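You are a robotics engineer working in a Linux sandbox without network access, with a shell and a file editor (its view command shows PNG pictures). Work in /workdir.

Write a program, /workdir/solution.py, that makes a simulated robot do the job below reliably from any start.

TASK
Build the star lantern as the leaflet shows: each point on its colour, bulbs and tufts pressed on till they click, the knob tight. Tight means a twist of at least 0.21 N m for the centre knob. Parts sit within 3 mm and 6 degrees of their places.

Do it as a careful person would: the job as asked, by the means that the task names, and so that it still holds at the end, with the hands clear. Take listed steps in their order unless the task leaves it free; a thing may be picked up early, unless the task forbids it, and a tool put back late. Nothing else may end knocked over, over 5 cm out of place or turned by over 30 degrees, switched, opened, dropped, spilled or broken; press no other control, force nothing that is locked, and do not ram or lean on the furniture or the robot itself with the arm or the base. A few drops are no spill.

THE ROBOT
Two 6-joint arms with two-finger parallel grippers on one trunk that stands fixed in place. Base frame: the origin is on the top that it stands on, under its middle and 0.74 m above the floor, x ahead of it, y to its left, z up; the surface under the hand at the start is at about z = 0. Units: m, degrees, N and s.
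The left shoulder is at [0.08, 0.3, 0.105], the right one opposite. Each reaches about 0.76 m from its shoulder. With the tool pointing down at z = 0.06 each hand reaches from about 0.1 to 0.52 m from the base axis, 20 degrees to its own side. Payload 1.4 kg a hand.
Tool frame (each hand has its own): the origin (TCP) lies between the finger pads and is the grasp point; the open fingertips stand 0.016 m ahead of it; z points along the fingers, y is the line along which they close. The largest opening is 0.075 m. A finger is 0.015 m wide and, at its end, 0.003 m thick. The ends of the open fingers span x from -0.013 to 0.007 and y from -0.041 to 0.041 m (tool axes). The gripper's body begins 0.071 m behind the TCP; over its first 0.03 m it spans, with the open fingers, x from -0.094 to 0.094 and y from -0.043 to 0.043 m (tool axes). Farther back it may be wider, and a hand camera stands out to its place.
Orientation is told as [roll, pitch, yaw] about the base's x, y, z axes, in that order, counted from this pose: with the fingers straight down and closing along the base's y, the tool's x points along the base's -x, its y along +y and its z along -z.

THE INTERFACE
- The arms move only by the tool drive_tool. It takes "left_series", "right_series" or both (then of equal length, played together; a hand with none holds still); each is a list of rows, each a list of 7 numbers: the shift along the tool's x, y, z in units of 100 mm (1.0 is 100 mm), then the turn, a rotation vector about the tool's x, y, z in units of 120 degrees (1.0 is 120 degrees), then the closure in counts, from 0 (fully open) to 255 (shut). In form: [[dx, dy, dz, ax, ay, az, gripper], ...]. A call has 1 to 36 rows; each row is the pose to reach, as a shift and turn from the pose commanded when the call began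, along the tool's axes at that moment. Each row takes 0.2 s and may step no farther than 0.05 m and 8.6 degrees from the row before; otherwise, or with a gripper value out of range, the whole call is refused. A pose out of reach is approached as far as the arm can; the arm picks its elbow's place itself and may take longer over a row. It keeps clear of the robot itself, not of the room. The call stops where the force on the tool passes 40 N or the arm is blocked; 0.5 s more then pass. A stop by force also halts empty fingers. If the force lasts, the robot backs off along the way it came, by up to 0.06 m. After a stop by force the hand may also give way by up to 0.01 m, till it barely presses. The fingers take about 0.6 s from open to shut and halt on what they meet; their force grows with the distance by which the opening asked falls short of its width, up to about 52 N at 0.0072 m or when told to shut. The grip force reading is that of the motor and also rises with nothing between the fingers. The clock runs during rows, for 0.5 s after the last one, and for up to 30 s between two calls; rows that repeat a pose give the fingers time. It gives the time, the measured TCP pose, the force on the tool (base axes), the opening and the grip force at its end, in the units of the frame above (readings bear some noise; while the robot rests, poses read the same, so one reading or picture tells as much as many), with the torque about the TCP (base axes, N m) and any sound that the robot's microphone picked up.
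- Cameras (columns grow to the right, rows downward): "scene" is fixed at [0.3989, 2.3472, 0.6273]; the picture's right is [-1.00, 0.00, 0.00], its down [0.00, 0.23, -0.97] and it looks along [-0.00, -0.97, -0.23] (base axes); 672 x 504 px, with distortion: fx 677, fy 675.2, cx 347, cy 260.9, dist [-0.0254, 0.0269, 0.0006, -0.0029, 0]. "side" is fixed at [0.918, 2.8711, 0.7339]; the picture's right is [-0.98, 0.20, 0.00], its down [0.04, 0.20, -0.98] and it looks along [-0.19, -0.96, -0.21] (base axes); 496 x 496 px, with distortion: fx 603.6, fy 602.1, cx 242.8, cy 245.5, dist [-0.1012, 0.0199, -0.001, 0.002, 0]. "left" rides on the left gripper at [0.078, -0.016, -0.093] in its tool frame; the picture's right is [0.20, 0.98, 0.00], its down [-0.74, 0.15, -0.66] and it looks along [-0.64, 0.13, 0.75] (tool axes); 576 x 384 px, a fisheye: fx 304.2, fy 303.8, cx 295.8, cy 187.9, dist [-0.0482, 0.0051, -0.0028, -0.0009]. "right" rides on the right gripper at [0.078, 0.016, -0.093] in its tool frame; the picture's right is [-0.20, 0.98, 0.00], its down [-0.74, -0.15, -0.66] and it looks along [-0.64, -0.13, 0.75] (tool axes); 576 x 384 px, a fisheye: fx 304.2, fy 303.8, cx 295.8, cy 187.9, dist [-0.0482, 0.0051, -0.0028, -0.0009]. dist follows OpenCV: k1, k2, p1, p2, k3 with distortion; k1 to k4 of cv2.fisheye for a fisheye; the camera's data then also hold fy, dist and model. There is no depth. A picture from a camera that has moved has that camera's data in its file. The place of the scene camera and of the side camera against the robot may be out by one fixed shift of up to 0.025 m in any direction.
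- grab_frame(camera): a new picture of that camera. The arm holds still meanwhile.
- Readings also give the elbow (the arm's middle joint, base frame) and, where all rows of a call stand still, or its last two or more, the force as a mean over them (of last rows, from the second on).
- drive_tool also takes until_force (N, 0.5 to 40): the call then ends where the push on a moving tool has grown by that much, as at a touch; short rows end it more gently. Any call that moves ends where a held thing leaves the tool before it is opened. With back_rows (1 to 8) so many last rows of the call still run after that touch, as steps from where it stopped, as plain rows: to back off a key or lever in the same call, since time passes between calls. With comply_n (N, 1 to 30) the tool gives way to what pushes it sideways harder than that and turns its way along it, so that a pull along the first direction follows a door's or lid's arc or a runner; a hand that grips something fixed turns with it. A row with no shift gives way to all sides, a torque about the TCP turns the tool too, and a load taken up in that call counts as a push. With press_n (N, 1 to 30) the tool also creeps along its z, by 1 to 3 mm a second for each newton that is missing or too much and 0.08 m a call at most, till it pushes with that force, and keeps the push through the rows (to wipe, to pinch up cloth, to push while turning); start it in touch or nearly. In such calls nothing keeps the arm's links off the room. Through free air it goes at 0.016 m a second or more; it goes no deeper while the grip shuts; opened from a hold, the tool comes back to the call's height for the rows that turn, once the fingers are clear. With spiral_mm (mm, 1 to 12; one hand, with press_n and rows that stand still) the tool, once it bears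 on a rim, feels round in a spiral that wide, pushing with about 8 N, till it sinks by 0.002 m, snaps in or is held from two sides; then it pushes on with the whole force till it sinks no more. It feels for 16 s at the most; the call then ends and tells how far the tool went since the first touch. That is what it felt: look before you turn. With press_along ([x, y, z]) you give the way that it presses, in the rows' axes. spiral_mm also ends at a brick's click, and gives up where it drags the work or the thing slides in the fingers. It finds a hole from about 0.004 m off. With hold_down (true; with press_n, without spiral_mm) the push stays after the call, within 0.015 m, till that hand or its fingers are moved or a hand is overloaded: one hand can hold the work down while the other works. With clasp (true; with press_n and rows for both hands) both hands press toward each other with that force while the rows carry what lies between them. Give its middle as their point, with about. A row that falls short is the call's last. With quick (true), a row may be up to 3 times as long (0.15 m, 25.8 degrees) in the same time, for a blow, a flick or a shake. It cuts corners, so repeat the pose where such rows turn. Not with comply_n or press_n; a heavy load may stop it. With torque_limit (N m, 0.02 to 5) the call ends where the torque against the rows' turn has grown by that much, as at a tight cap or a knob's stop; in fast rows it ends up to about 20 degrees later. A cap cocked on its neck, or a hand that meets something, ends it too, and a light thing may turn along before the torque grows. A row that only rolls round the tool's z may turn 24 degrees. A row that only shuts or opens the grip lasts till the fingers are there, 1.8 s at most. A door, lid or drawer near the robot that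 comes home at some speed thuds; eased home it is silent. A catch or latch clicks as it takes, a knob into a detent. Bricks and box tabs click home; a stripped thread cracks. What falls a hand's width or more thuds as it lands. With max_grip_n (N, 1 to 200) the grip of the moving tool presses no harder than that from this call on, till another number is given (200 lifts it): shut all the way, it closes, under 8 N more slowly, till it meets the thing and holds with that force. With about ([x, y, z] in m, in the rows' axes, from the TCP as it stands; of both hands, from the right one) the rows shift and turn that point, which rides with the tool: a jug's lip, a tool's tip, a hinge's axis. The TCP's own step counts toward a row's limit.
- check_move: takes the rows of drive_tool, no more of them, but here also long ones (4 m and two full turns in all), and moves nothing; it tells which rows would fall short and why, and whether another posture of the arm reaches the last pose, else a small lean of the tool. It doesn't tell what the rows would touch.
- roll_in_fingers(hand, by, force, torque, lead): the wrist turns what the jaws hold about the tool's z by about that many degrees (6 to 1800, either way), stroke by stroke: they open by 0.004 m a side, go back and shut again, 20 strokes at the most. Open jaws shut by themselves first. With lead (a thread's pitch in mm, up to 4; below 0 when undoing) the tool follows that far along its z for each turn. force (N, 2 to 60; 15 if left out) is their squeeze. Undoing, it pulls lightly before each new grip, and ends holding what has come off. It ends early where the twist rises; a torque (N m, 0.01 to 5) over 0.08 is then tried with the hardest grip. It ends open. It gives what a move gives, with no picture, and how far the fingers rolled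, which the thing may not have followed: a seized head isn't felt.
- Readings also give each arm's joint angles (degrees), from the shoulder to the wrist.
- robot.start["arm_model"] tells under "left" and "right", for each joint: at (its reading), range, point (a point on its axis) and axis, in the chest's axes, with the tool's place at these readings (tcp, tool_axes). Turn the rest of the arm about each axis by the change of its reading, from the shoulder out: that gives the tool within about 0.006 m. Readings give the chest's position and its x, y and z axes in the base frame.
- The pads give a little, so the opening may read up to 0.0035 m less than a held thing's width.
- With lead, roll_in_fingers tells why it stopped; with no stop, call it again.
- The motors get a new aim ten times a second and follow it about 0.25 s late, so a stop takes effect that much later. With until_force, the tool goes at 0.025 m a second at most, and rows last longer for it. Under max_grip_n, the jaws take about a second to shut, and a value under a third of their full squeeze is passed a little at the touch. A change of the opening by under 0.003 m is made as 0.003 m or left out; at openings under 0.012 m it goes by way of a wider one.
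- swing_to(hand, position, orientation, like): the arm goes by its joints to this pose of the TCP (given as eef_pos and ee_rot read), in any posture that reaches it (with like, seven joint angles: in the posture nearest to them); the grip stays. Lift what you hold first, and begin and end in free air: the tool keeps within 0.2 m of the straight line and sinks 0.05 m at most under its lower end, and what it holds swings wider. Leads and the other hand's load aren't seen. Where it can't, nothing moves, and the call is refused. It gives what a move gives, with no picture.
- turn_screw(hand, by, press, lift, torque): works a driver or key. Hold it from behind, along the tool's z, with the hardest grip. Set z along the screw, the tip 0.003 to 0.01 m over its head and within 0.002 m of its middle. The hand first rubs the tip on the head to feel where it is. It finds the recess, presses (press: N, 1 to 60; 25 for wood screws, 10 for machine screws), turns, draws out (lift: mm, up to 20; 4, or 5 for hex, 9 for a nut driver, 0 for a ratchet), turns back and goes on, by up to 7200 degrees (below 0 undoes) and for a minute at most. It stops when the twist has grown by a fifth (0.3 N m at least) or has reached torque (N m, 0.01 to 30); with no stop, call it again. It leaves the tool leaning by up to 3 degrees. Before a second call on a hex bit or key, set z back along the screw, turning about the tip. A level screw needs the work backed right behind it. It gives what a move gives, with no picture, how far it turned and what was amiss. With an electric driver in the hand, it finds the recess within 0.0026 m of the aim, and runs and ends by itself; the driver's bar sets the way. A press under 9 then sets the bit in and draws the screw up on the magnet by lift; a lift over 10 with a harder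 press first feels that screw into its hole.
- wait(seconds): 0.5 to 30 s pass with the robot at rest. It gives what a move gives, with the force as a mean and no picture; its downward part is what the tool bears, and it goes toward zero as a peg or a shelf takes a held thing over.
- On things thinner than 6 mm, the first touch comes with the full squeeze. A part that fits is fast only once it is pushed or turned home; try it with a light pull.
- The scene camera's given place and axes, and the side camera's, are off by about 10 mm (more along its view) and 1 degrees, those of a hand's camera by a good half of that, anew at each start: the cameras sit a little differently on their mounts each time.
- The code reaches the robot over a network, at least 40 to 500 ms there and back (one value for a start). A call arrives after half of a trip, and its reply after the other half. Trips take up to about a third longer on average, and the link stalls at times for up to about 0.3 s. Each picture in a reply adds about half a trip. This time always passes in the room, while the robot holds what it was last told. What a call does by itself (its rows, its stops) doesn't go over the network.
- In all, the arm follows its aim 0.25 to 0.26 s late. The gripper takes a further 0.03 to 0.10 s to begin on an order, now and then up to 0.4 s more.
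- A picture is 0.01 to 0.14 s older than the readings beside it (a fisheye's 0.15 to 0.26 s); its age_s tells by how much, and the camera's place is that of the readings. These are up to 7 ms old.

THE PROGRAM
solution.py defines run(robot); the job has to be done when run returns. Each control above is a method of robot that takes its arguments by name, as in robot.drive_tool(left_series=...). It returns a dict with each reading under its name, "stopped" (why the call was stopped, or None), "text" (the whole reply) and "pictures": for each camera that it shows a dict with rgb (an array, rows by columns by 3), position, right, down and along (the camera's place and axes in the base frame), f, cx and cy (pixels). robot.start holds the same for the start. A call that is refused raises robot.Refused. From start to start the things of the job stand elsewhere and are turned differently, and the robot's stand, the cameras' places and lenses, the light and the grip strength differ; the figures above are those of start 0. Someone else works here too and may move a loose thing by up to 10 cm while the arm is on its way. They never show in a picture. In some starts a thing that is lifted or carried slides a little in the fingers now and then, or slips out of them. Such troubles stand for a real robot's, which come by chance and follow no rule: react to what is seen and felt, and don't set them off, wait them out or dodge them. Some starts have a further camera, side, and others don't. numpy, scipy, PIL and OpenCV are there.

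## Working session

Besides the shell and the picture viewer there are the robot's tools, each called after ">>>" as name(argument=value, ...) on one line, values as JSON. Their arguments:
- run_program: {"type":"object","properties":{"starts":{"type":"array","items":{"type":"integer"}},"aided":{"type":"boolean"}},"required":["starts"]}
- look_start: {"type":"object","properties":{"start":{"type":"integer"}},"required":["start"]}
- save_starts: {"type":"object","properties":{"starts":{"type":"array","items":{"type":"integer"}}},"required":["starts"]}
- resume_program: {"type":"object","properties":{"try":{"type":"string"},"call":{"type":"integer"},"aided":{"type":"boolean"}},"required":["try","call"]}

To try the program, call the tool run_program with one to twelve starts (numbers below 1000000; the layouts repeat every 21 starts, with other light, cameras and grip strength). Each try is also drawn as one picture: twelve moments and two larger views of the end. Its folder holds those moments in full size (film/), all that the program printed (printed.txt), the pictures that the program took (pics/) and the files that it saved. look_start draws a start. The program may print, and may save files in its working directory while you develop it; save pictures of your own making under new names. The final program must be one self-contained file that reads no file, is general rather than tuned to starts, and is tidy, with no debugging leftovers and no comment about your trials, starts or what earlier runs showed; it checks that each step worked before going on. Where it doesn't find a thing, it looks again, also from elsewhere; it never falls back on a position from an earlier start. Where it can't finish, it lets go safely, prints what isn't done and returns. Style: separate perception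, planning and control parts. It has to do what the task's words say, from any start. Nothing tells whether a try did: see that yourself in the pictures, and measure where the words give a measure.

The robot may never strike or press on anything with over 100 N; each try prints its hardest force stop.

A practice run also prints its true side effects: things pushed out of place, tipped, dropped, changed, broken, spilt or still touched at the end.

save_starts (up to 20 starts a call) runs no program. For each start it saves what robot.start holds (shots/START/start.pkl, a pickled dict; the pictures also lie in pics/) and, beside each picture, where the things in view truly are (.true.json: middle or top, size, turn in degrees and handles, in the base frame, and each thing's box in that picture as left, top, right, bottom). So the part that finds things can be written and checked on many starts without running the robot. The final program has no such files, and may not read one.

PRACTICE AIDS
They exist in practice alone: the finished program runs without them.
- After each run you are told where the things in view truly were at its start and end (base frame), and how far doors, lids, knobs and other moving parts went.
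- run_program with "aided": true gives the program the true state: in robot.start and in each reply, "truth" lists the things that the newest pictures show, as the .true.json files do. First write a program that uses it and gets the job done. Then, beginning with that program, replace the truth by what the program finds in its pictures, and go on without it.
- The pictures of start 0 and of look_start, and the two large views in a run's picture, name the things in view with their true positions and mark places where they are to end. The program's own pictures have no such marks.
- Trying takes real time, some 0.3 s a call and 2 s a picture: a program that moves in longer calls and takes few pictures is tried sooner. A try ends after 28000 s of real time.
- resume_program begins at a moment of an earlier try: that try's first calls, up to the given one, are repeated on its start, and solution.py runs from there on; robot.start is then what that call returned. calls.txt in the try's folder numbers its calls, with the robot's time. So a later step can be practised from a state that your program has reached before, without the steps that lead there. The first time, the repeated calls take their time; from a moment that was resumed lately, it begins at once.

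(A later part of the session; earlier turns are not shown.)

```bash
cd /workdir; cat parts/10_geometry.py parts/20_shapes.py parts/30_vision.py
```

```text
import itertools
from contextlib import suppress
from dataclasses import dataclass
from functools import cached_property, partial

import cv2
import numpy as np
from scipy.sparse.csgraph import dijkstra
from scipy.spatial import ConvexHull
from scipy.spatial.distance import cdist
from scipy.spatial.transform import Rotation

# =============================================================================
# Geometry and kinematics (metres, radians; poses are 4 x 4 matrices)
# =============================================================================

MM = 1e-3
DEG = np.pi / 180
UP = np.array([0.0, 0.0, 1.0])


def unit(v):
    return v / (np.linalg.norm(v, axis=-1, keepdims=True) + 1e-12)


def wrap(angle):
    return (angle + np.pi) % (2 * np.pi) - np.pi


def turn(axis, angle):
    """Rotation matrices about the x (0), y (1) or z (2) axis."""
    angle = np.asarray(angle, float)
    i, j = (axis + 1) % 3, (axis + 2) % 3
    rot = np.zeros(angle.shape + (3, 3))
    rot[..., axis, axis] = 1
    rot[..., i, i] = rot[..., j, j] = np.cos(angle)
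    rot[..., j, i] = np.sin(angle)
    rot[..., i, j] = -np.sin(angle)
    return rot


def pose(place=(0, 0, 0), rot=np.eye(3)):
    place, rot = np.asarray(place, float), np.asarray(rot, float)
    out = np.zeros(np.broadcast_shapes(place.shape[:-1], rot.shape[:-2]) + (4, 4))
    out[..., :3, :3], out[..., :3, 3], out[..., 3, 3] = rot, place, 1
    return out


def flat_pose(x, y, yaw=0.0, z=0.0):
    return pose(np.stack(np.broadcast_arrays(x, y, z), -1), turn(2, yaw))


def inverse(a):
    rot = np.swapaxes(a[..., :3, :3], -1, -2)
    return pose(-(rot @ a[..., :3, 3:])[..., 0], rot)


def apply(a, points):
    """Points (n x 3) carried by one pose or by a stack of poses."""
    return points @ np.swapaxes(a[..., :3, :3], -1, -2) + a[..., None, :3, 3]


def shifted(a, shift):
    return pose(a[..., :3, 3] + shift, a[..., :3, :3])


def nudged(a, twist):
    """A pose shifted and turned about its own origin, along its parent's axes."""
    return pose(a[:3, 3] + twist[:3], Rotation.from_rotvec(twist[3:]).as_matrix() @ a[:3, :3])


def difference(a, b):
    """The twist that nudges pose b into pose a."""
    return np.r_[a[:3, 3] - b[:3, 3], Rotation.from_matrix(a[:3, :3] @ b[:3, :3].T).as_rotvec()]


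def yaw_of(a):
    return np.arctan2(a[..., 1, 0], a[..., 0, 0])


def bearing(v):
    return np.arctan2(v[..., 1], v[..., 0])


def lean_of(a):
    return np.arccos(np.clip(a[2, 2], -1, 1))


DOWN = np.diag([-1.0, 1.0, -1.0])


def tool_turn(heading, pitch, roll=0.0):
    """Tool axes for fingers that lean from straight down by pitch toward heading."""
    return turn(2, heading) @ turn(1, -np.asarray(pitch)) @ turn(2, roll) @ DOWN


class Chain:
    """Kinematics of one arm. Joint values count in the sense of the link axes."""

    LIFT, UPPER, FORE = np.array([0.02, 0, 0]), np.array([0, 0, 0.264]), np.array([-0.06, 0, 0.245])
    WRIST, TOOL = np.array([0, 0, 0.074]), np.array([0.044, 0, 0.1663])
    AXES, RESERVE = (2, 1, 1, 1, 0, 2), np.array([1, 1, 1, 3.5, 1, 1]) * DEG

    def __init__(self, side):
        self.side = side
        self.base = np.array([0.06, 0.3 * side, 0.105])
        self.sense = np.array([-side, 1, 1, 1, -side, -side])
        ends = np.array([[-148, -88, 2, -88, -88, -118], [173, 118, 175, 88, 88, 118]]) * DEG * self.sense
        self.low, self.high = ends.min(0), ends.max(0)

    def links(self, q):
        """Places of shoulder, elbow, two wrist joints and tool; axes of the six links."""
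        rots = list(itertools.accumulate((turn(a, q[..., i]) for i, a in enumerate(self.AXES)), np.matmul))
        steps = [rots[0] @ self.LIFT, rots[1] @ self.UPPER, rots[2] @ self.FORE, rots[3] @ self.WRIST, rots[5] @ self.TOOL]
        return self.base + np.cumsum(steps, axis=0), rots

    def tool(self, q):
        places, rots = self.links(q)
        return pose(places[-1], rots[-1])

    def jacobian(self, q, point=None):
        """Twist of a point that rides with the tool, per unit of each joint."""
        places, rots = self.links(q)
        axes = np.array([rot[:, a] for rot, a in zip(rots, self.AXES)])
        pivots = np.vstack([self.base, places[:4], places[3]])
        return np.vstack([np.cross(axes, (places[4] if point is None else point) - pivots).T, axes.T])

    def solve(self, tool, offset=0.0):
        """Joint values for tool poses, and the angle left to the nearest limit of motors that read less by offset."""
        rot = tool[..., :3, :3]
        wrist = tool[..., :3, 3] - rot @ self.TOOL - self.base
        q1 = bearing(wrist)
        rest = turn(2, -q1) @ rot
        total = np.arctan2(rest[..., 0, 2], rest[..., 2, 2]) % (2 * np.pi)
        r = np.hypot(wrist[..., 0], wrist[..., 1]) - self.LIFT[0] - self.WRIST[2] * np.sin(total)
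        z = wrist[..., 2] - self.WRIST[2] * np.cos(total)
        a, b = self.UPPER[2], np.linalg.norm(self.FORE)
        bend = np.arccos(np.clip((r * r + z * z - a * a - b * b) / (2 * a * b), -1, 1))
        q2 = np.arctan2(r, z) - np.arctan2(b * np.sin(bend), a + b * np.cos(bend))
        q3 = bend + np.arctan2(-self.FORE[0], self.FORE[2])
        q5 = -np.arcsin(np.clip(rest[..., 1, 2], -1, 1))
        q = np.stack([q1, q2, q3, wrap(total - q2 - q3), q5, np.arctan2(rest[..., 1, 0], rest[..., 1, 1])], -1)
        return q, np.minimum((np.minimum(q - offset - self.low, self.high - q + offset) - self.RESERVE).min(-1), bend / 3 - DEG)


CHAINS = {"left": Chain(1), "right": Chain(-1)}


# =============================================================================
# Models of the parts and of the hand
# =============================================================================

COLOURS = ("wood", "white", "red", "yellow", "green", "blue", "dark")
ARM_COLOURS = ("red", "white", "blue", "green", "yellow")


def circle(radius, z=0.0, count=24, centre=(0, 0)):
    a = np.arange(count) * 2 * np.pi / count
    return np.c_[centre[0] + radius * np.cos(a), centre[1] + radius * np.sin(a), np.full(count, z)]


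def lathe(profile, centre=(0, 0), count=24):
    """Points of a turned body; profile and centre are given in millimetres."""
    return np.vstack([circle(r, z, count, centre) for r, z in profile]) * MM


def level(outline, z):
    return np.c_[outline, np.full(len(outline), z)] * MM


def prism(outline, low, high):
    return np.vstack([level(outline, low), level(outline, high)])


def along(corners, spacing, closed=True):
    """Evenly spaced points on a polyline, and its direction at each."""
    corners = np.vstack([corners, corners[:1]]) if closed else np.asarray(corners)
    steps = np.diff(corners, axis=0)
    ends = np.r_[0, np.cumsum(np.linalg.norm(steps, axis=1))]
    count = max(int(ends[-1] / spacing), 1)
    at = (np.arange(count) + 0.5) * ends[-1] / count
    i = np.searchsorted(ends, at) - 1
    return corners[i] + unit(steps[i]) * (at - ends[i])[:, None], unit(steps[i])


def half_spaces(cloud):
    """The faces of a convex cloud as rows (normal, offset), negative inside."""
    return np.unique(ConvexHull(cloud).equations.round(6), axis=0)


def outline(cloud, eye):
    """The corners of a convex cloud's silhouette, anticlockwise as the eye sees it."""
    rays = cloud - eye
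    ahead = unit(rays.mean(0))
    across = unit(np.cross(ahead, np.roll(ahead, 1) * [1, -1, 1] + 0.01))
    flat = rays @ np.c_[across, np.cross(across, ahead)] / (rays @ ahead)[:, None]
    return cloud[cv2.convexHull((flat * 1000).astype(np.float32), returnPoints=False)[:, 0]]


def footprint(cloud, spacing):
    """Points round a convex cloud's outline on the table."""
    return along(outline(cloud * [1, 1, 0], UP), spacing)[0]


def cover_of(cloud):
    """Points spread over the patch of the table that lies under a convex cloud."""
    rim = footprint(cloud, 12 * MM)
    return np.vstack([rim, (rim[::2] + rim.mean(0)) / 2])


class Shape:
    """What a thing looks like and what room it takes, in its own axes.

    crispness is the share of its edges that a picture has to bear out;
    rests are the poses in which it may lie over the origin once it has fallen over;
    flanks are strips of the table, of which at least one has to show bare wood;
    underside is a shape whose edges count only in a view from below or from the side.
    """

    def __init__(self, spacing, round_about_z=False, crispness=0.55):
        self.spacing, self.round, self.crispness = spacing * MM, round_about_z, crispness
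        self.bodies, self.faces, self.rounds, self.lines, self.spots, self.halo, self.rests, self.flanks = ([] for _ in range(8))
        self.underside = None

    def solid(self, cloud):
        self.bodies.append(cloud)
        self.faces.append(half_spaces(cloud))

    def turned(self, profile, colour, centre=(0, 0), rims=()):
        """Adds a convex turned body that is seen by its silhouette and its rims."""
        self.solid(lathe(profile, centre, 8))
        self.rounds.append((lathe(profile, centre, 32), colour))
        for rim in rims:
            self.line(lathe([rim], centre, 32), spacing=3 * MM)

    def line(self, corners, colour=None, closed=True, spacing=None):
        """Adds an edge; with a colour, that colour lies on its left."""
        self.lines.append((*along(corners, spacing or self.spacing, closed), colour))

    def paint(self, points, colour):
        self.spots.append((np.asarray(points), colour))

    def surround(self, points):
        """Adds places that show bare wood while the thing stands by itself."""
        self.halo.append((points, "wood"))

    def topple(self, tilt, side=0.0):
        """Adds a rest in which the shape is tilted toward the side with that bearing."""
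        rot = turn(1, tilt) @ turn(2, -side)
        low, high = np.percentile(np.vstack(self.bodies) @ rot.T, (0, 100), axis=0)
        self.rests.append(pose(-np.r_[(low + high)[:2] / 2, low[2]], rot))

    @cached_property
    def corners(self):
        return np.vstack(self.bodies)

    @cached_property
    def radius(self):
        return np.hypot(*self.corners.T[:2]).max()

    @cached_property
    def extent(self):
        return np.linalg.norm(self.corners, axis=1).max()

    @cached_property
    def height(self):
        return self.corners[:, 2].max()

    def edges(self, eye):
        """Points, directions and inner colours of all edges, as seen from eye."""
        pieces = [self] + [self.underside] * bool(self.underside and unit(eye)[2] < 0.2)
        found = [line for piece in pieces for line in piece.lines]
        found += [(*along(outline(cloud, eye), min(self.spacing, 3 * MM)), c) for piece in pieces for cloud, c in piece.rounds]
        inner = [np.full(len(p), COLOURS.index(c) if c else -1) for p, _, c in found]
        return np.vstack([f[0] for f in found]), np.vstack([f[1] for f in found]), np.concatenate(inner)


def spun(points, angle):
    return np.asarray(points, float) @ turn(2, angle)[:2, :2].T


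SOCKET_AT, STUD_AT = 66.0, 135.0
PLATE = [(137.2, 0), (57.4, 34.6), (26.4, 12.1), (26.4, -12.1), (57.4, -34.6)]


def frame_shape():
    """The star frame: origin under its post, x toward the red plate."""
    shape = Shape(6, crispness=0.62)
    for k, colour in enumerate(ARM_COLOURS):
        a = k * 72 * DEG
        plate, ray = spun(PLATE, a), spun([(60, -43.6), (157.1, 0), (60, 43.6), (0, 0)], a)
        shape.solid(prism(ray, 0, 6))
        shape.solid(prism(plate, 6, 12))
        shape.line(level(plate, 12), colour)
        shape.line(level(plate, 6))
        shape.line(level(ray[:3], 6), "white", closed=False)
        shape.line(level(ray[:3], 0), closed=False)
        shape.paint(level(spun([(38, 0), (55, 22), (55, -22), (80, 15), (80, -15), (95, 0), (115, 0)], a), 12), colour)
        socket, stud = spun((SOCKET_AT, 0), a), spun((STUD_AT, 0), a + 36 * DEG)
        shape.turned([(8.8, 12), (8.8, 24)], None, socket, rims=[(5.25, 24)])
        shape.turned([(9, 0), (9, 11.5)], None, stud)
        shape.turned([(2.5, 11.5), (2.5, 22)], None, stud)
        spoke = spun([(80, -5), (124, -5), (124, 5), (80, 5)], a + 36 * DEG)
        shape.line(level(spoke[:2], 5), "white", closed=False)
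        shape.line(level(spoke[2:], 5), "white", closed=False)
        shape.paint(level(spun([(70, 0), (90, 0), (110, 0)], a + 36 * DEG), 5), "white")
        shape.surround(level(spun([(112, -22), (112, 22)], a + 36 * DEG), 0))
    shape.turned([(14, 6), (14, 20)], None)
    shape.turned([(3.75, 20), (3.75, 78)], None)
    return shape


def around(angle, radius, height):
    """A place on the frame, facing outward."""
    return pose(rot=turn(2, angle * DEG)) @ pose(np.array([radius, 0, height]) * MM)


SEATS = {"bulb": [around(72 * k, SOCKET_AT, 14) for k in range(5)],
         "tuft": [around(72 * k + 36, STUD_AT, 11.5) for k in range(5)],
         "rosette": [around(0, 0, 53.8)], "knob": [around(0, 0, 70.8)],
         **{f"{colour} point": [around(72 * k, SOCKET_AT, 6)] for k, colour in enumerate(ARM_COLOURS)}}
PRESSED, RESTING = ("bulb", "tuft"), ("point", "rosette")
POINT = [(80.8, 0), (-10.0, 39.1), (-44.0, 14.5), (-44.0, -14.5), (-10.0, -39.1)]
HOLLOW = [(73.2, 0), (-9.6, 35.7), (-41.0, 13.0), (-41.0, -13.0), (-9.6, -35.7)]
POINT_TOP, HANDLE_TOP, HANDLE_END = 47.8, 63.4, 5.2
# The middle of each wall's open edge, with x pointing out of the wall.
WALLS = [flat_pose(*np.add(a, b) / 2 * MM, bearing(np.subtract(b, a)) - 90 * DEG) for a, b in itertools.pairwise(POINT + POINT[:1])]
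TURNED_OVER = pose(UP * POINT_TOP * MM, turn(0, 180 * DEG))


def point_shape(colour):
    """A star point: origin under its grip, x toward its tip."""
    shape = Shape(4, crispness=0.68)
    shape.solid(prism(POINT, 0, POINT_TOP))
    shape.rounds.append((prism(POINT, 0, POINT_TOP), colour))
    shape.line(level(POINT, POINT_TOP))
    shape.turned([(7.85, POINT_TOP), (7.85, 58.6), (HANDLE_END, HANDLE_TOP)], None)
    shape.paint(along(level(np.array(POINT) * 0.75, POINT_TOP), 12 * MM)[0], colour)
    shape.paint(along(level(POINT, POINT_TOP * 0.25), 20 * MM)[0], colour)
    shape.paint(along(level(np.array(POINT) * 0.5, 0), 28 * MM)[0], "dark")
    shape.paint(along(level(np.add(POINT, HOLLOW) / 2, 1.6), 25 * MM)[0], colour)
    shape.underside = Shape(4)
    shape.underside.line(level(POINT, 0))
    shape.underside.line(level(HOLLOW, 0))
    for wall in WALLS:
        shape.topple(90 * DEG, yaw_of(wall))
        shape.topple(180 * DEG - np.arctan2(HANDLE_TOP - POINT_TOP, wall[:3, 0] @ wall[:3, 3] / MM - HANDLE_END), yaw_of(wall))
    return shape


def bulb_shape():
    """A bulb: origin at the end of its stem."""
    shape = Shape(2, True)
    shape.turned([(8.9, 10), (9, 27.4), (7.2, 30.6), (3.5, 32.6)], "white")
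    shape.solid(lathe([(5, 0), (5, 10)], count=8))
    shape.paint(lathe([(7, 10), (9, 18), (9, 25), (5, 31.5)], count=6), "white")
    shape.underside = Shape(2)
    shape.underside.turned([(4.2, 0), (5, 1), (5, 10)], None)
    for tilt in (90, 157, 180):
        shape.topple(tilt * DEG)
    return shape


def tuft_shape():
    shape = Shape(2.5, True)
    shape.turned([(12.5, 0.85), (14, 18.7), (11.1, 25.8), (2, 29.8)], "yellow", rims=[(3, 0.85)])
    shape.paint(lathe([(7, 0.85), (13, 6), (13.7, 14), (11.5, 24), (5, 27.7)], count=6), "yellow")
    shape.paint(lathe([(1, 0.85)], count=4), "dark")
    shape.topple(90 * DEG)
    shape.topple(180 * DEG)
    return shape


def knob_shape():
    shape = Shape(2.5, True)
    shape.turned([(14.9, 0), (14.9, 8)], "yellow")
    shape.turned([(14.9, 8), (14.9, 15), (7.9, 21.5)], "red")
    shape.paint(lathe([(12, 17.7), (5, 21.5)], count=8), "red")
    shape.paint(lathe([(14.9, 4), (10, 0)], count=8), "yellow")
    shape.topple(90 * DEG)
    shape.topple(180 * DEG)
    return shape


def rosette_shape():
    shape = Shape(3, True)
    shape.solid(lathe([(44, 0), (44, 5.5)], count=12))
    shape.line(lathe([(26.8, 5.5)], count=48), "red")
    shape.turned([(13.85, 5.5), (13.85, 17)], "yellow", rims=[(4.35, 17)])
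    shape.paint(lathe([(34, 5.5)], count=12), "white")
    shape.paint(lathe([(21, 5.5)], count=12), "red")
    shape.paint(lathe([(9, 17)], count=4), "yellow")
    return shape


def leaflet_shape():
    """The leaflet with the wall behind it: origin in the middle of its front edge, x toward the wall."""
    shape = Shape(8)
    shape.solid(np.array([(x, y, z) for x, z in ((0, 0), (96, 265), (193, 0)) for y in (-210, 210)]) * MM)
    shape.solid(np.array(list(itertools.product((205, 300), (-1500, 1500), (0, 900)))) * MM)
    shape.line(np.array([(96, 210, 265), (0, 210, 0), (0, -210, 0), (96, -210, 265)]) * MM, "white", closed=False)
    shape.paint(along(np.array([(40, 200, 110), (4, 200, 11), (4, -200, 11), (40, -200, 110)]) * MM, 20 * MM, False)[0], "white")
    shape.surround(along(level([(20, 230), (-18, 230), (-18, -230), (20, -230)], 0), 20 * MM, False)[0])
    shape.flanks = [level([(x, y) for x in range(25, 130, 15)], 0) for y in (-235, 235)]
    return shape


def block_shape():
    shape = Shape(4)
    shape.solid(prism(list(itertools.product((-105, 105), (-17, 17))), 0, 16))
    return shape


# One finger as (x, distance outward from its pad, z) in the tool's axes.
FINGER = {"tip": (8.7, -0.35, 13.8), "nail": (6.6, 3.2, 13.0), "waist": (6.7, 7.55, -12.2), "heel": (6.7, 24.4, -52.4),
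          "tip_back": (-7.0, -0.3, 13.5), "root_back": (-53.6, 2.4, -39.5), "root": (5.9, 3.1, -53.4)}
FINGER_SOLIDS = (
    [(8.7, -0.3, 13.8), (-7, -0.3, 13.5), (6.6, 3.2, 13), (-7, 3.2, 13), (7, 7.6, -12), (7.6, 1, -12), (-29.5, 1, -12), (-29.5, 6, -12)],
    [(7, 7.6, -12), (7.6, 1, -12), (-29.5, 1, -12), (-29.5, 6, -12), (7, 25, -53), (6, 3, -53), (-66, 3, -53), (-66, 25, -53)],
    list(itertools.product((8, -92), (3, 25), (-53, -72))),
)
PALM = np.array(list(itertools.product((10, -94), (-45, 45), (-59, -100)))) * MM


def hand_shape(opening, camera_y=0.0):
    """The fingers at an opening, with the edges that the hand's own camera sees."""
    shape = Shape(3)
    for side in (-1, 1):
        def place(points):
            return (np.array(points) * MM + [0, opening / 2, 0]) * [1, side, 1]
        for cloud in FINGER_SOLIDS:
            shape.solid(place(cloud))
        gap = opening / 2 - side * camera_y
        inner = ["root_back", "tip_back"] if gap > 0.012 else ["root"] if gap < -0.006 else []
        corners = place([FINGER[name] for name in inner + ["tip", "nail", "waist", "heel"]])
        shape.line(corners[::-side], "dark", closed=False)
    shape.solid(PALM)
    return shape


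# =============================================================================
# Perception: single pictures
# =============================================================================

WOOD = np.array([0.25, -0.39, 4.9])
# A colour is a product of ramps over (log red/green, log blue/green, log green, raw brightness):
# their weights, the value where the ramp is 0 and the value where it is 1.
COLOUR_RULES = {
    "wood": [((1, 0, 0, 0), 0.14, 0.2), ((1, 0.6, 0, 0), 0.18, 0.1), ((0.9, 1, 0, 0), -0.32, -0.24), ((0, 0, 1, 0), 3.8, 4.2)],
    "white": [((1, 0, 0, 0), 0.2, 0.13), ((1, 0, 0, 0), -0.16, -0.08), ((0, 1, 0, 0), -0.58, -0.44),
              ((0, 1, 0, 0), 0.14, 0.06), ((0, 0, 1, 0), 4.2, 4.6)],
    "red": [((1, 0.6, 0, 0), 0.14, 0.3), ((1, 0, 0, 0), 0.1, 0.25)],
    "yellow": [((0.9, 1, 0, 0), -0.22, -0.37), ((1, 0, 0, 0), -0.1, 0)],
    "green": [((1, 0, 0, 0), -0.08, -0.22), ((0, 1, 0, 0), -0.08, -0.22)],
    "blue": [((0, 1, 0, 0), 0.03, 0.13), ((-0.3, 1, 0, 0), 0, 0.1), ((0, 0, 0, 1), 40, 60)],
    "dark": [((0, 0, 0, 1), 115, 45)],
}


class Picture:
    """One fisheye picture: its lens, its colours and the search for edges."""

    def __init__(self, data):
        self.focal = np.array([data["f"], data["fy"]])
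        self.centre = np.array([data["cx"], data["cy"]])
        self.k = np.r_[data["dist"][::-1], 1]
        self.image = cv2.GaussianBlur(np.asarray(data["rgb"], np.float32), (0, 0), 0.7)
        self.size = np.array(self.image.shape[1::-1])

    def project(self, points):
        """Pixels of points given in the camera's axes."""
        r = np.hypot(points[..., 0], points[..., 1]) + 1e-12
        angle = np.minimum(np.arctan2(r, points[..., 2]), 1.5)
        return points[..., :2] * (angle * np.polyval(self.k, angle ** 2) / r)[..., None] * self.focal + self.centre

    def inside(self, pixels, border=4):
        within = np.all((pixels > border) & (pixels < self.size - 1 - border), axis=-1)
        return within & (np.linalg.norm((pixels - self.centre) / self.focal, axis=-1) < 0.96)

    @staticmethod
    def sample(image, pixels):
        flat = pixels.reshape(-1, 2).astype(np.float32)
        grid = np.resize(flat, (len(flat) // 1024 + 1, 1024, 2))
        values = cv2.remap(image, grid, None, cv2.INTER_LINEAR, borderMode=cv2.BORDER_REPLICATE)
        return values.reshape(grid.shape[0] * 1024, -1)[:len(flat)].reshape(pixels.shape[:-1] + image.shape[2:])

    def tints(self):
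        """Log colour ratios and brightness, balanced on the table's wood."""
        red, green, blue = cv2.split(np.log(self.image + 8))
        tints = cv2.merge([red - green, blue - green, green])
        some, wood = tints[::4, ::4].reshape(-1, 3), WOOD
        for _ in range(4):
            near = some[(np.linalg.norm(some[:, :2] - wood[:2], axis=1) < 0.15) & (some[:, 2] > 4)]
            wood = np.median(near, axis=0) if len(near) > 300 else wood
        return tints + (WOOD - wood).astype(np.float32)

    @cached_property
    def colours(self):
        """For each name in COLOURS, how much every pixel has of it (0 to 1)."""
        tints = np.dstack([self.tints(), self.image.max(2)])
        return np.array([np.prod([np.clip((tints @ np.float32(w) - zero) / (full - zero), 0, 1)
                                  for w, zero, full in COLOUR_RULES[name]], axis=0) for name in COLOURS])

    def find_edges(self, pixels, normals, reach, inner=None):
        """Distance along each normal to the best edge within reach, and its strength (0 to 1).

        With inner colours the edge is where that colour ends, else where the picture changes.
        """
        offsets = np.arange(-reach - 3, reach + 3.01, 0.5)
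        rays = pixels[:, None] + normals[:, None] * offsets[:, None]
        if inner is None:
            side = (normals[:, ::-1] * [-1, 1])[:, None]
            values = sum(self.sample(self.image, rays + s * side) for s in (-1, 0, 1)) / 3
            change = np.linalg.norm(values[:, 6:-4] - values[:, 4:-6], axis=2) / 30
        else:
            values = np.zeros(rays.shape[:2])
            for c in np.unique(inner):
                values[inner == c] = self.sample(self.colours[c], rays[inner == c])
            change = sum(values[:, 5 - s:-5 - s] - np.roll(values, -s, axis=1)[:, 5:-5] for s in (1, 3, 5)) / 2.4
        offsets = offsets[6:-6]
        before, middle, after = change[:, :-2], change[:, 1:-1], change[:, 2:]
        peaks = middle * (middle >= before) * (middle > after)
        best = np.arange(len(pixels)), (peaks * np.exp(-(offsets / reach) ** 2)).argmax(1)
        bend = np.minimum(before[best] - 2 * middle[best] + after[best], -1e-6)
        return offsets[best[1]] + np.clip((before[best] - after[best]) / bend / 4, -0.5, 0.5), np.clip(peaks[best], 0, 1)


def image_edges(picture, points, directions):
    """Pixels and outward normals of edge points in camera axes, and the normals' pull on the points."""
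    pixels = picture.project(points)
    slopes = np.stack([picture.project(points + step) - pixels for step in np.eye(3) * 1e-5], -1) * 1e5
    tangents = unit(np.einsum("nij,nj->ni", slopes, directions))
    normals = tangents[:, ::-1] * [-1, 1]
    return pixels, normals, np.einsum("ni,nij->nj", normals, slopes)


def hidden(points, eye, faces):
    """Which points have one of these convex bodies between them and the eye."""
    out = np.zeros(len(points), bool)
    for body in faces:
        depth = -0.3 * MM - body[:, 3] - points @ body[:, :3].T
        rate = (eye - points) @ body[:, :3].T
        at = depth / np.where(np.abs(rate) < 1e-9, 1e-9, rate)
        out |= np.where(rate < 0, at, 0).max(1).clip(0) < np.where(rate >= 0, at, 1).min(1).clip(None, 1)
    return out
```

```bash
cd /workdir; cat parts/40_world.py
```

```text
# =============================================================================
# Perception: fitting models to pictures
# =============================================================================

class Fit:
    """A shape's pose in one picture, refined from a guess by its edges.

    start is the guess in the camera's axes, spread the covariance of its twist,
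    and covered tells for points in the camera's axes whether something hides them.
    """

    def __init__(self, picture, shape, start, spread, covered, blur):
        self.picture, self.shape, self.start, self.covered = picture, shape, start, covered
        self.spread = spread + blur
        doubt, results = self.doubt(), []
        for approach in (self.as_guessed, self.by_outline, self.by_colour):
            self.twist, self.info, self.pull = np.zeros(6), np.zeros((6, 6)), np.zeros(6)
            self.count = self.match = 0
            approach(doubt)
            for reach in (2.5, 2.0):
                self.refine(reach)
            self.tint = agreement(picture, shape, self.pose, covered)
            strain = self.twist @ np.linalg.solve(self.spread, self.twist)
            results.append((self.good + self.match - 0.004 * strain, dict(vars(self))))
            if self.good and self.match > 0.82:
                break
        vars(self).update(max(results, key=lambda result: result[0])[1])
        soften = np.linalg.inv(np.eye(6) + self.info @ blur)
        self.info, self.pull = soften @ self.info, soften @ self.pull

    @property
    def pose(self):
        return nudged(self.start, self.twist)

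    @property
    def good(self):
        sharp = self.count >= 25 and self.match > 0.75
        return (self.count >= np.clip(150 * self.shape.radius, 10, 24) and self.match > self.shape.crispness
                and self.tint > (0.18 if sharp else 0.55))

    def slopes(self, points, pulls):
        return np.c_[pulls, np.cross(points - self.start[:3, 3], pulls)]

    def doubt(self):
        """How many pixels the guess may be off."""
        points = apply(self.start, self.shape.corners[::max(len(self.shape.corners) // 24, 1)])
        points = points[self.picture.inside(self.picture.project(points), -30)]
        worst = 0.0
        for direction in np.eye(3)[:2] if len(points) else ():
            slopes = self.slopes(points, image_edges(self.picture, points, np.tile(direction, (len(points), 1)))[2])
            worst = max(worst, np.einsum("ni,ij,nj->n", slopes, self.spread, slopes).mean())
        return np.clip(3 * np.sqrt(worst), 3, 60)

    def as_guessed(self, doubt):
        self.refine(min(doubt, 4))

    def by_outline(self, doubt):
        self.slide(doubt, with_edges=True)
        for reach in (7, 5, 3.5):
            self.refine(min(doubt, reach))

    def by_colour(self, doubt):
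        reach = min(doubt, 8 if self.slide(doubt, with_edges=False) else 45)
        while reach > 2.5:
            self.refine(reach, by_colour=True)
            reach *= 0.65

    def slide(self, reach, with_edges):
        """Shifts the guess across the picture to where its colours, and its edges too, agree best."""
        picture = self.picture
        points, colours = visible_spots(picture, self.shape, self.start, self.covered)
        if len(points) < 4:
            return False
        shifts = np.stack(np.meshgrid(*[np.linspace(-reach, reach, 2 * int(reach / 2) + 1)] * 2), -1).reshape(-1, 2)
        pixels = picture.project(points) + shifts[:, None]
        score = sum(picture.sample(picture.colours[c], pixels[:, colours == c]).sum(1) for c in np.unique(colours)) / len(points)
        rim, directions, _ = self.visible_edges()
        if with_edges and len(rim):
            stride = len(rim) // 150 + 1
            pixels, normals, _ = image_edges(picture, rim[::stride], directions[::stride])
            pixels = pixels + shifts[:, None]
            change = picture.sample(picture.image, pixels + 1.5 * normals) - picture.sample(picture.image, pixels - 1.5 * normals)
            score += np.minimum(np.linalg.norm(change, axis=-1) / 45, 1).mean(1)
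        weights = np.exp(40 * score - 40 * score.max() - 2 * (shifts ** 2).sum(1) / reach ** 2)
        best = np.linalg.norm(shifts - shifts[weights.argmax()], axis=1) < 6
        shift = np.average(shifts[best], axis=0, weights=weights[best])
        middle = np.tile(points.mean(0), (2, 1))
        _, normals, pulls = image_edges(picture, middle, np.eye(3)[:2])
        slopes = self.slopes(middle, pulls)
        self.twist = self.spread @ slopes.T @ np.linalg.solve(slopes @ self.spread @ slopes.T + np.eye(2), normals @ shift)
        return True

    def visible_edges(self):
        """Points and directions in the camera's axes, and inner colours, of the edges that should show."""
        now = self.pose
        eye = inverse(now)[:3, 3]
        points, directions, inner = self.shape.edges(eye)
        keep = self.picture.inside(self.picture.project(apply(now, points)))
        keep[keep] = ~hidden(points[keep], eye, self.shape.faces)
        keep[keep] = ~self.covered(apply(now, points[keep]))
        return apply(now, points[keep]), directions[keep] @ now[:3, :3].T, inner[keep]

    def refine(self, reach, by_colour=False):
        points, directions, inner = self.visible_edges()
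        keep = (inner >= 0) | (not by_colour)
        if keep.sum() < 6:
            return
        picture, points = self.picture, points[keep]
        pixels, normals, pulls = image_edges(picture, points, directions[keep])
        offsets, strength = picture.find_edges(pixels, normals, reach, inner[keep] if by_colour else None)
        slopes = self.slopes(points, pulls)
        offsets += slopes @ self.twist
        density = min(1, self.shape.spacing * picture.focal[0] / np.linalg.norm(points, axis=1).mean() / 4)
        for _ in range(5):
            miss = offsets - slopes @ self.twist
            weights = density * strength / (1 + (4 * miss / reach) ** 2) * min(1, 2.5 / reach)
            self.info, self.pull = slopes.T @ (slopes * weights[:, None]), slopes.T @ (weights * offsets)
            self.twist = np.linalg.solve(np.eye(6) + self.spread @ self.info, self.spread @ self.pull)
        self.count, self.match = len(miss), np.mean((np.abs(miss) < 1.2) & (strength > 0.2))
        self.pixels = pixels  # dev


def visible_spots(picture, shape, place, covered):
    """The shape's colour spots that should show, in the camera's axes, and their colours."""
    points = np.vstack([np.zeros((0, 3))] + [p for p, _ in shape.spots])
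    colours = np.array([COLOURS.index(c) for p, c in shape.spots for _ in p], int)
    eye = inverse(place)[:3, 3]
    keep = picture.inside(picture.project(apply(place, points)))
    keep[keep] = ~hidden(points[keep] + 2 * MM * unit(eye - points[keep]), eye, shape.faces)
    keep[keep] = ~covered(apply(place, points[keep]))
    return apply(place, points[keep]), colours[keep]


def agreement(picture, shape, place, covered):
    """How well a shape's colours show at a place in the camera's axes; middling if few of them are in view."""
    points, colours = visible_spots(picture, shape, place, covered)
    u, v = picture.project(points).round().astype(int).T
    return (picture.colours[colours, v, u].sum() + 2 * 0.7) / (len(points) + 2)


# =============================================================================
# Perception: one estimate of the arms' errors and of where things are
# =============================================================================

STIFFNESS = np.array([80.0, 80, 80, 10, 10, 10])
FLEX = np.array([0.03, 0.03, 0.03, 0.2, 0.2, 0.2]) * DEG
SLACK = np.array([0.26, 0.33, 0.33, 0.14, 0.16, 0.12]) * DEG
SLACK_TORQUE = np.array([0.5, 0.5, 0.5, 0.17, 0.17, 0.17])


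def gravity(chain, q):
    """The torque that the arm's weight puts on each joint."""
    places, rots = chain.links(q)
    masses = [(1.24, (places[0] + places[1]) / 2), (0.85, places[1] + rots[2] @ [-0.054, 0, 0.12]),
              (0.46, places[2] + rots[3] @ [0, 0, 0.055]), (0.35, places[3] + rots[4] @ [0, 0, 0.036]),
              (0.7, places[3] + rots[5] @ [0, 0, 0.09])]
    torque = np.zeros(6)
    for link, (mass, centre) in enumerate(masses, 2):
        torque[:link] -= 9.81 * mass * chain.jacobian(q, centre)[2, :link]
    return torque


def give(torque):
    """How far each link stays behind its motor under a motor torque."""
    return FLEX * torque + SLACK * np.tanh(torque / SLACK_TORQUE)


class Calibration:
    """How an arm's true links and camera differ from what its motors read."""

    BASE, OFFSET, GIVE, WOBBLE, MOUNT = slice(0, 6), slice(6, 12), slice(12, 18), slice(18, 24), slice(24, 30)
    SPREAD = np.r_[0.012, 0.006, 0.002, np.array([0.25, 0.2, 0.01, 0.7, 0.6, 1.0, 3.0, 2.0, 3.5]) * DEG, [0.3] * 6,
                   np.array([0.04, 0.03, 0.03, 0.05, 0.05, 0.05]) * DEG, 0.006, 0.004, 0.006, [0.45 * DEG] * 3]

    def __init__(self, chain):
        self.chain, side = chain, chain.side
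        axes = np.array([[0.203 * side, 0.979, 0], [-0.7385, 0.153 * side, -0.6567], [-0.643, 0.133 * side, 0.754]])
        self.nominal = pose([0.078, -0.016 * side, -0.093], Rotation.from_matrix(axes.T).as_matrix())
        self.errors = np.zeros(30)
        self.errors[self.BASE] = 0, 0, -0.002, 0, -0.85 * DEG, 0

    @property
    def base(self):
        return nudged(pose(self.chain.base), self.errors[self.BASE]) @ pose(-self.chain.base)

    @property
    def mount(self):
        return nudged(self.nominal, self.errors[self.MOUNT])

    def lead(self, lag):
        """Link angles less motor angles, while the links give by lag."""
        return self.errors[self.OFFSET] + self.errors[self.WOBBLE] - lag * (1 + self.errors[self.GIVE])

    def tool(self, angles):
        return self.base @ self.chain.tool(angles)

    def solve(self, tool):
        return self.chain.solve(inverse(self.base) @ tool, self.errors[self.OFFSET])

    def tool_slopes(self, motors, lag):
        """The tool's twist per unit of each error."""
        angles = motors + self.lead(lag)
        jacobian = self.chain.jacobian(angles)
        base = carry(self.chain.tool(angles)[:3, 3] - self.chain.base)
        return np.hstack([base, jacobian, -jacobian * lag, jacobian, np.zeros((6, 6))])


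def carry(arm):
    """Carries a twist over to a point that lies arm away on the same body."""
    out = np.eye(6)
    out[:3, 3:] = np.cross(np.eye(3), arm).T
    return out


def both(rot):
    return np.kron(np.eye(2), rot)


class View:
    """A picture together with the state of the arm that took it."""

    def __init__(self, hand, picture, motors, lag, opening):
        self.hand, self.picture, self.motors, self.lag, self.opening = hand, picture, motors, lag, opening
        self.mask = None


class Thing:
    """A part: its pose is in the base frame, or in the tool's axes while a hand holds it."""

    def __init__(self, kind, shape, colour=None):
        self.kind, self.shape, self.colour = kind, shape, colour
        self.name = f"{colour} {kind}" if colour else kind
        self.pose = self.home = self.holder = self.seat = self.slot = None
        self.mounted = []

    @property
    def landmarks(self):
        """The large pieces by which the thing is located."""
        return [self] + [part for part in self.mounted if part.kind == "point"]


# How far a picture's fit of a kind is trusted: across and along the view per metre of distance, and in turn.
BLUR = {"frame": (0.0004, 0.001, 0.03), "point": (0.002, 0.006, 0.5), "hand": (0.001, 0.004, 0.1),
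        "leaflet": (0.02, 0.05, 3.0)}
SMALL_BLUR = (0.003, 0.05, 3.0)
PLAY = np.array([0.6 * MM, 0.6 * MM, 0.4 * MM, 0.2 * DEG, 0.2 * DEG, 0.7 * DEG])


def blur_of(kind, place):
    across, depth, angle = BLUR.get(kind, SMALL_BLUR)
    at = place[:3, 3]
    blur = np.diag([across ** 2 * (at @ at)] * 3 + [(angle * DEG) ** 2] * 3)
    blur[:3, :3] += depth ** 2 * np.outer(at, at)
    return blur


class World:
    """A Kalman filter over both arms' errors and the poses of all things."""

    def __init__(self, things):
        self.things = things
        self.arms = {hand: Calibration(chain) for hand, chain in CHAINS.items()}
        self.slots = {hand: slice(30 * i, 30 * i + 30) for i, hand in enumerate(CHAINS)}
        for i, thing in enumerate(things):
            thing.slot = slice(60 + 6 * i, 66 + 6 * i)
        self.cov = np.diag(np.r_[Calibration.SPREAD, Calibration.SPREAD, np.zeros(6 * len(things))] ** 2)
        self.last_motors = {}

    @property
    def homes(self):
        """The places at which the things were first found; the table is known to lie between them."""
        return np.array([thing.home for thing in self.things if thing.home is not None])

    def standing(self, but=None):
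        """The things whose places are known, apart from those in a hand."""
        return [thing for thing in self.things if thing.pose is not None and not thing.holder and thing is not but]

    def put(self, thing, place, spread, holder=None):
        """Sets a thing's pose anew; spread holds the deviations of its twist."""
        thing.pose, thing.holder = place, holder
        self.cov[thing.slot] = self.cov[:, thing.slot] = 0
        for part in thing.mounted:
            self.attach(part, thing, part.seat)
        self.loosen(thing, spread)

    def put_on(self, part, thing, seat, spread):
        """Sets a part's pose anew, given in a thing's axes."""
        part.pose, part.holder = thing.pose @ seat, None
        link = carry(part.pose[:3, 3] - thing.pose[:3, 3])
        self.cov[part.slot] = link @ self.cov[thing.slot]
        self.cov[:, part.slot] = self.cov[:, thing.slot] @ link.T
        self.loosen(part, spread)

    def attach(self, part, thing, seat):
        """Takes a part to be mounted on a thing from now on."""
        self.put_on(part, thing, seat, PLAY)
        part.seat = seat
        if part not in thing.mounted:
            thing.mounted.append(part)

    @staticmethod
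    def forget(thing):
        for part in [thing] + thing.mounted:
            part.pose = part.holder = None

    def loosen(self, thing, spread):
        """Allows for a thing having moved, together with those that are mounted on it."""
        slopes = np.zeros((len(self.cov), 6))
        for part in [thing] + thing.mounted:
            slopes[part.slot] = carry(part.pose[:3, 3] - thing.pose[:3, 3]) * spread
        self.cov += slopes @ slopes.T

    def snapshot(self):
        return self.cov.copy(), [arm.errors.copy() for arm in self.arms.values()], [thing.pose for thing in self.things]

    def restore(self, snapshot):
        self.cov, errors, poses = snapshot
        for arm, values in zip(self.arms.values(), errors):
            arm.errors = values
        for thing, place in zip(self.things, poses):
            thing.pose = place

    def tool(self, view):
        arm = self.arms[view.hand]
        return arm.tool(view.motors + arm.lead(view.lag))

    def camera(self, view):
        return self.tool(view) @ self.arms[view.hand].mount

    def relative(self, view, thing):
        """A thing's pose in the camera's axes, and its twist there per unit of the state."""
        arm, tool = self.arms[view.hand], self.tool(view)
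        camera = tool @ arm.mount
        place = tool @ thing.pose if thing.holder else thing.pose
        slopes = np.zeros((6, len(self.cov)))
        own = slopes[:, self.slots[view.hand]]
        if not thing.holder:
            own -= carry(place[:3, 3] - tool[:3, 3]) @ arm.tool_slopes(view.motors, view.lag)
        own[:, arm.MOUNT] = -carry(place[:3, 3] - camera[:3, 3]) @ both(tool[:3, :3])
        if thing.slot:
            slopes[:, thing.slot] = both(tool[:3, :3]) if thing.holder else np.eye(6)
        return inverse(camera) @ place, both(camera[:3, :3].T) @ slopes

    def correct(self, slopes, info, pull):
        spread = self.cov @ slopes.T
        gain = spread @ np.linalg.inv(np.eye(6) + info @ slopes @ spread)
        step = gain @ pull
        self.cov -= gain @ info @ spread.T
        self.cov = (self.cov + self.cov.T) / 2
        for hand, arm in self.arms.items():
            arm.errors += step[self.slots[hand]]
        for thing in self.things:
            if thing.pose is not None:
                thing.pose = nudged(thing.pose, step[thing.slot])

    def touch(self, view, part, thing, excess):
        """Takes in that a held part rests on a thing, where the estimate has it higher by excess."""
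        (held, held_slopes), (place, slopes) = self.relative(view, part), self.relative(view, thing)
        up = np.r_[self.camera(view)[2, :3], 0, 0, 0] / (0.6 * MM)
        self.correct(held_slopes - carry(held[:3, 3] - place[:3, 3]) @ slopes, np.outer(up, up), -up * excess / (0.6 * MM))

    def follow(self, hand, motors):
        """Lets the short-lived part of an arm's error fade as its joints move on."""
        kept = np.exp(-np.abs(motors - self.last_motors.get(hand, motors)).max() / (12 * DEG))
        self.last_motors[hand] = motors
        index = np.arange(len(self.cov))[self.slots[hand]][Calibration.WOBBLE]
        self.arms[hand].errors[Calibration.WOBBLE] *= kept
        self.cov[index] *= kept
        self.cov[:, index] *= kept
        self.cov[index, index] += (1 - kept ** 2) * Calibration.SPREAD[Calibration.WOBBLE] ** 2

    def hand_mask(self, view):
        """The pixels that the hand and its load fill."""
        if view.mask is not None:
            return view.mask
        mask = np.zeros(view.picture.image.shape[:2], np.uint8)
        mount = self.arms[view.hand].mount
        load = [apply(t.pose, body) for t in self.things if t.holder == view.hand for body in t.shape.bodies]
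        for cloud in hand_shape(view.opening).bodies + load:
            rim = along(outline(cloud, mount[:3, 3]), 2 * MM)[0]
            cv2.fillPoly(mask, [view.picture.project(apply(inverse(mount), rim)).round().astype(np.int32)], 1)
        view.mask = cv2.dilate(mask, np.ones((7, 7), np.uint8))
        return view.mask

    def in_sight(self, view, points):
        """The pixels of points in the base frame, and whether they lie in the picture and off the hand."""
        pixels = view.picture.project((points - self.camera(view)[:3, 3]) @ self.camera(view)[:3, :3])
        return pixels, view.picture.inside(pixels) & (view.picture.sample(self.hand_mask(view), pixels) == 0)

    def cover(self, view, thing):
        """A test for points in the camera's axes: does the hand or another thing hide them?"""
        to_camera, mount = inverse(self.camera(view)), inverse(self.arms[view.hand].mount)
        others = [(t.shape, to_camera @ t.pose) for t in self.standing(but=thing)]
        if thing.holder:
            others.append((hand_shape(view.opening), mount))

        def covered(points):
            out = np.zeros(len(points), bool)
            if not thing.holder:
                out = view.picture.sample(self.hand_mask(view), view.picture.project(points)) > 0
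            rays, lengths = unit(points), np.linalg.norm(points, axis=1)
            for shape, place in others:
                at = place[:3, 3]
                near = np.linalg.norm(at - rays * np.minimum(rays @ at, lengths)[:, None], axis=1) < shape.extent
                if near.any():
                    back = inverse(place)
                    out[near] |= hidden(apply(back, points[near]), back[:3, 3], shape.faces)
            return out
        return covered

    def fit(self, view, thing):
        place, slopes = self.relative(view, thing)
        spread = slopes @ self.cov @ slopes.T
        return Fit(view.picture, thing.shape, place, spread, self.cover(view, thing), blur_of(thing.kind, place)), slopes

    def fit_mount(self, view):
        """Finds the camera's place on the hand from the outline of the fingers."""
        for _ in range(2):
            hand = Thing("hand", hand_shape(view.opening, self.arms[view.hand].mount[1, 3]))
            hand.pose, hand.holder, hand.shape.faces = pose(), view.hand, []
            place, slopes = self.relative(view, hand)
            fit = Fit(view.picture, hand.shape, place, slopes @ self.cov @ slopes.T,
                      lambda points: np.zeros(len(points), bool), blur_of("hand", place))
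            self.correct(slopes, fit.info, fit.pull)
        return fit
```

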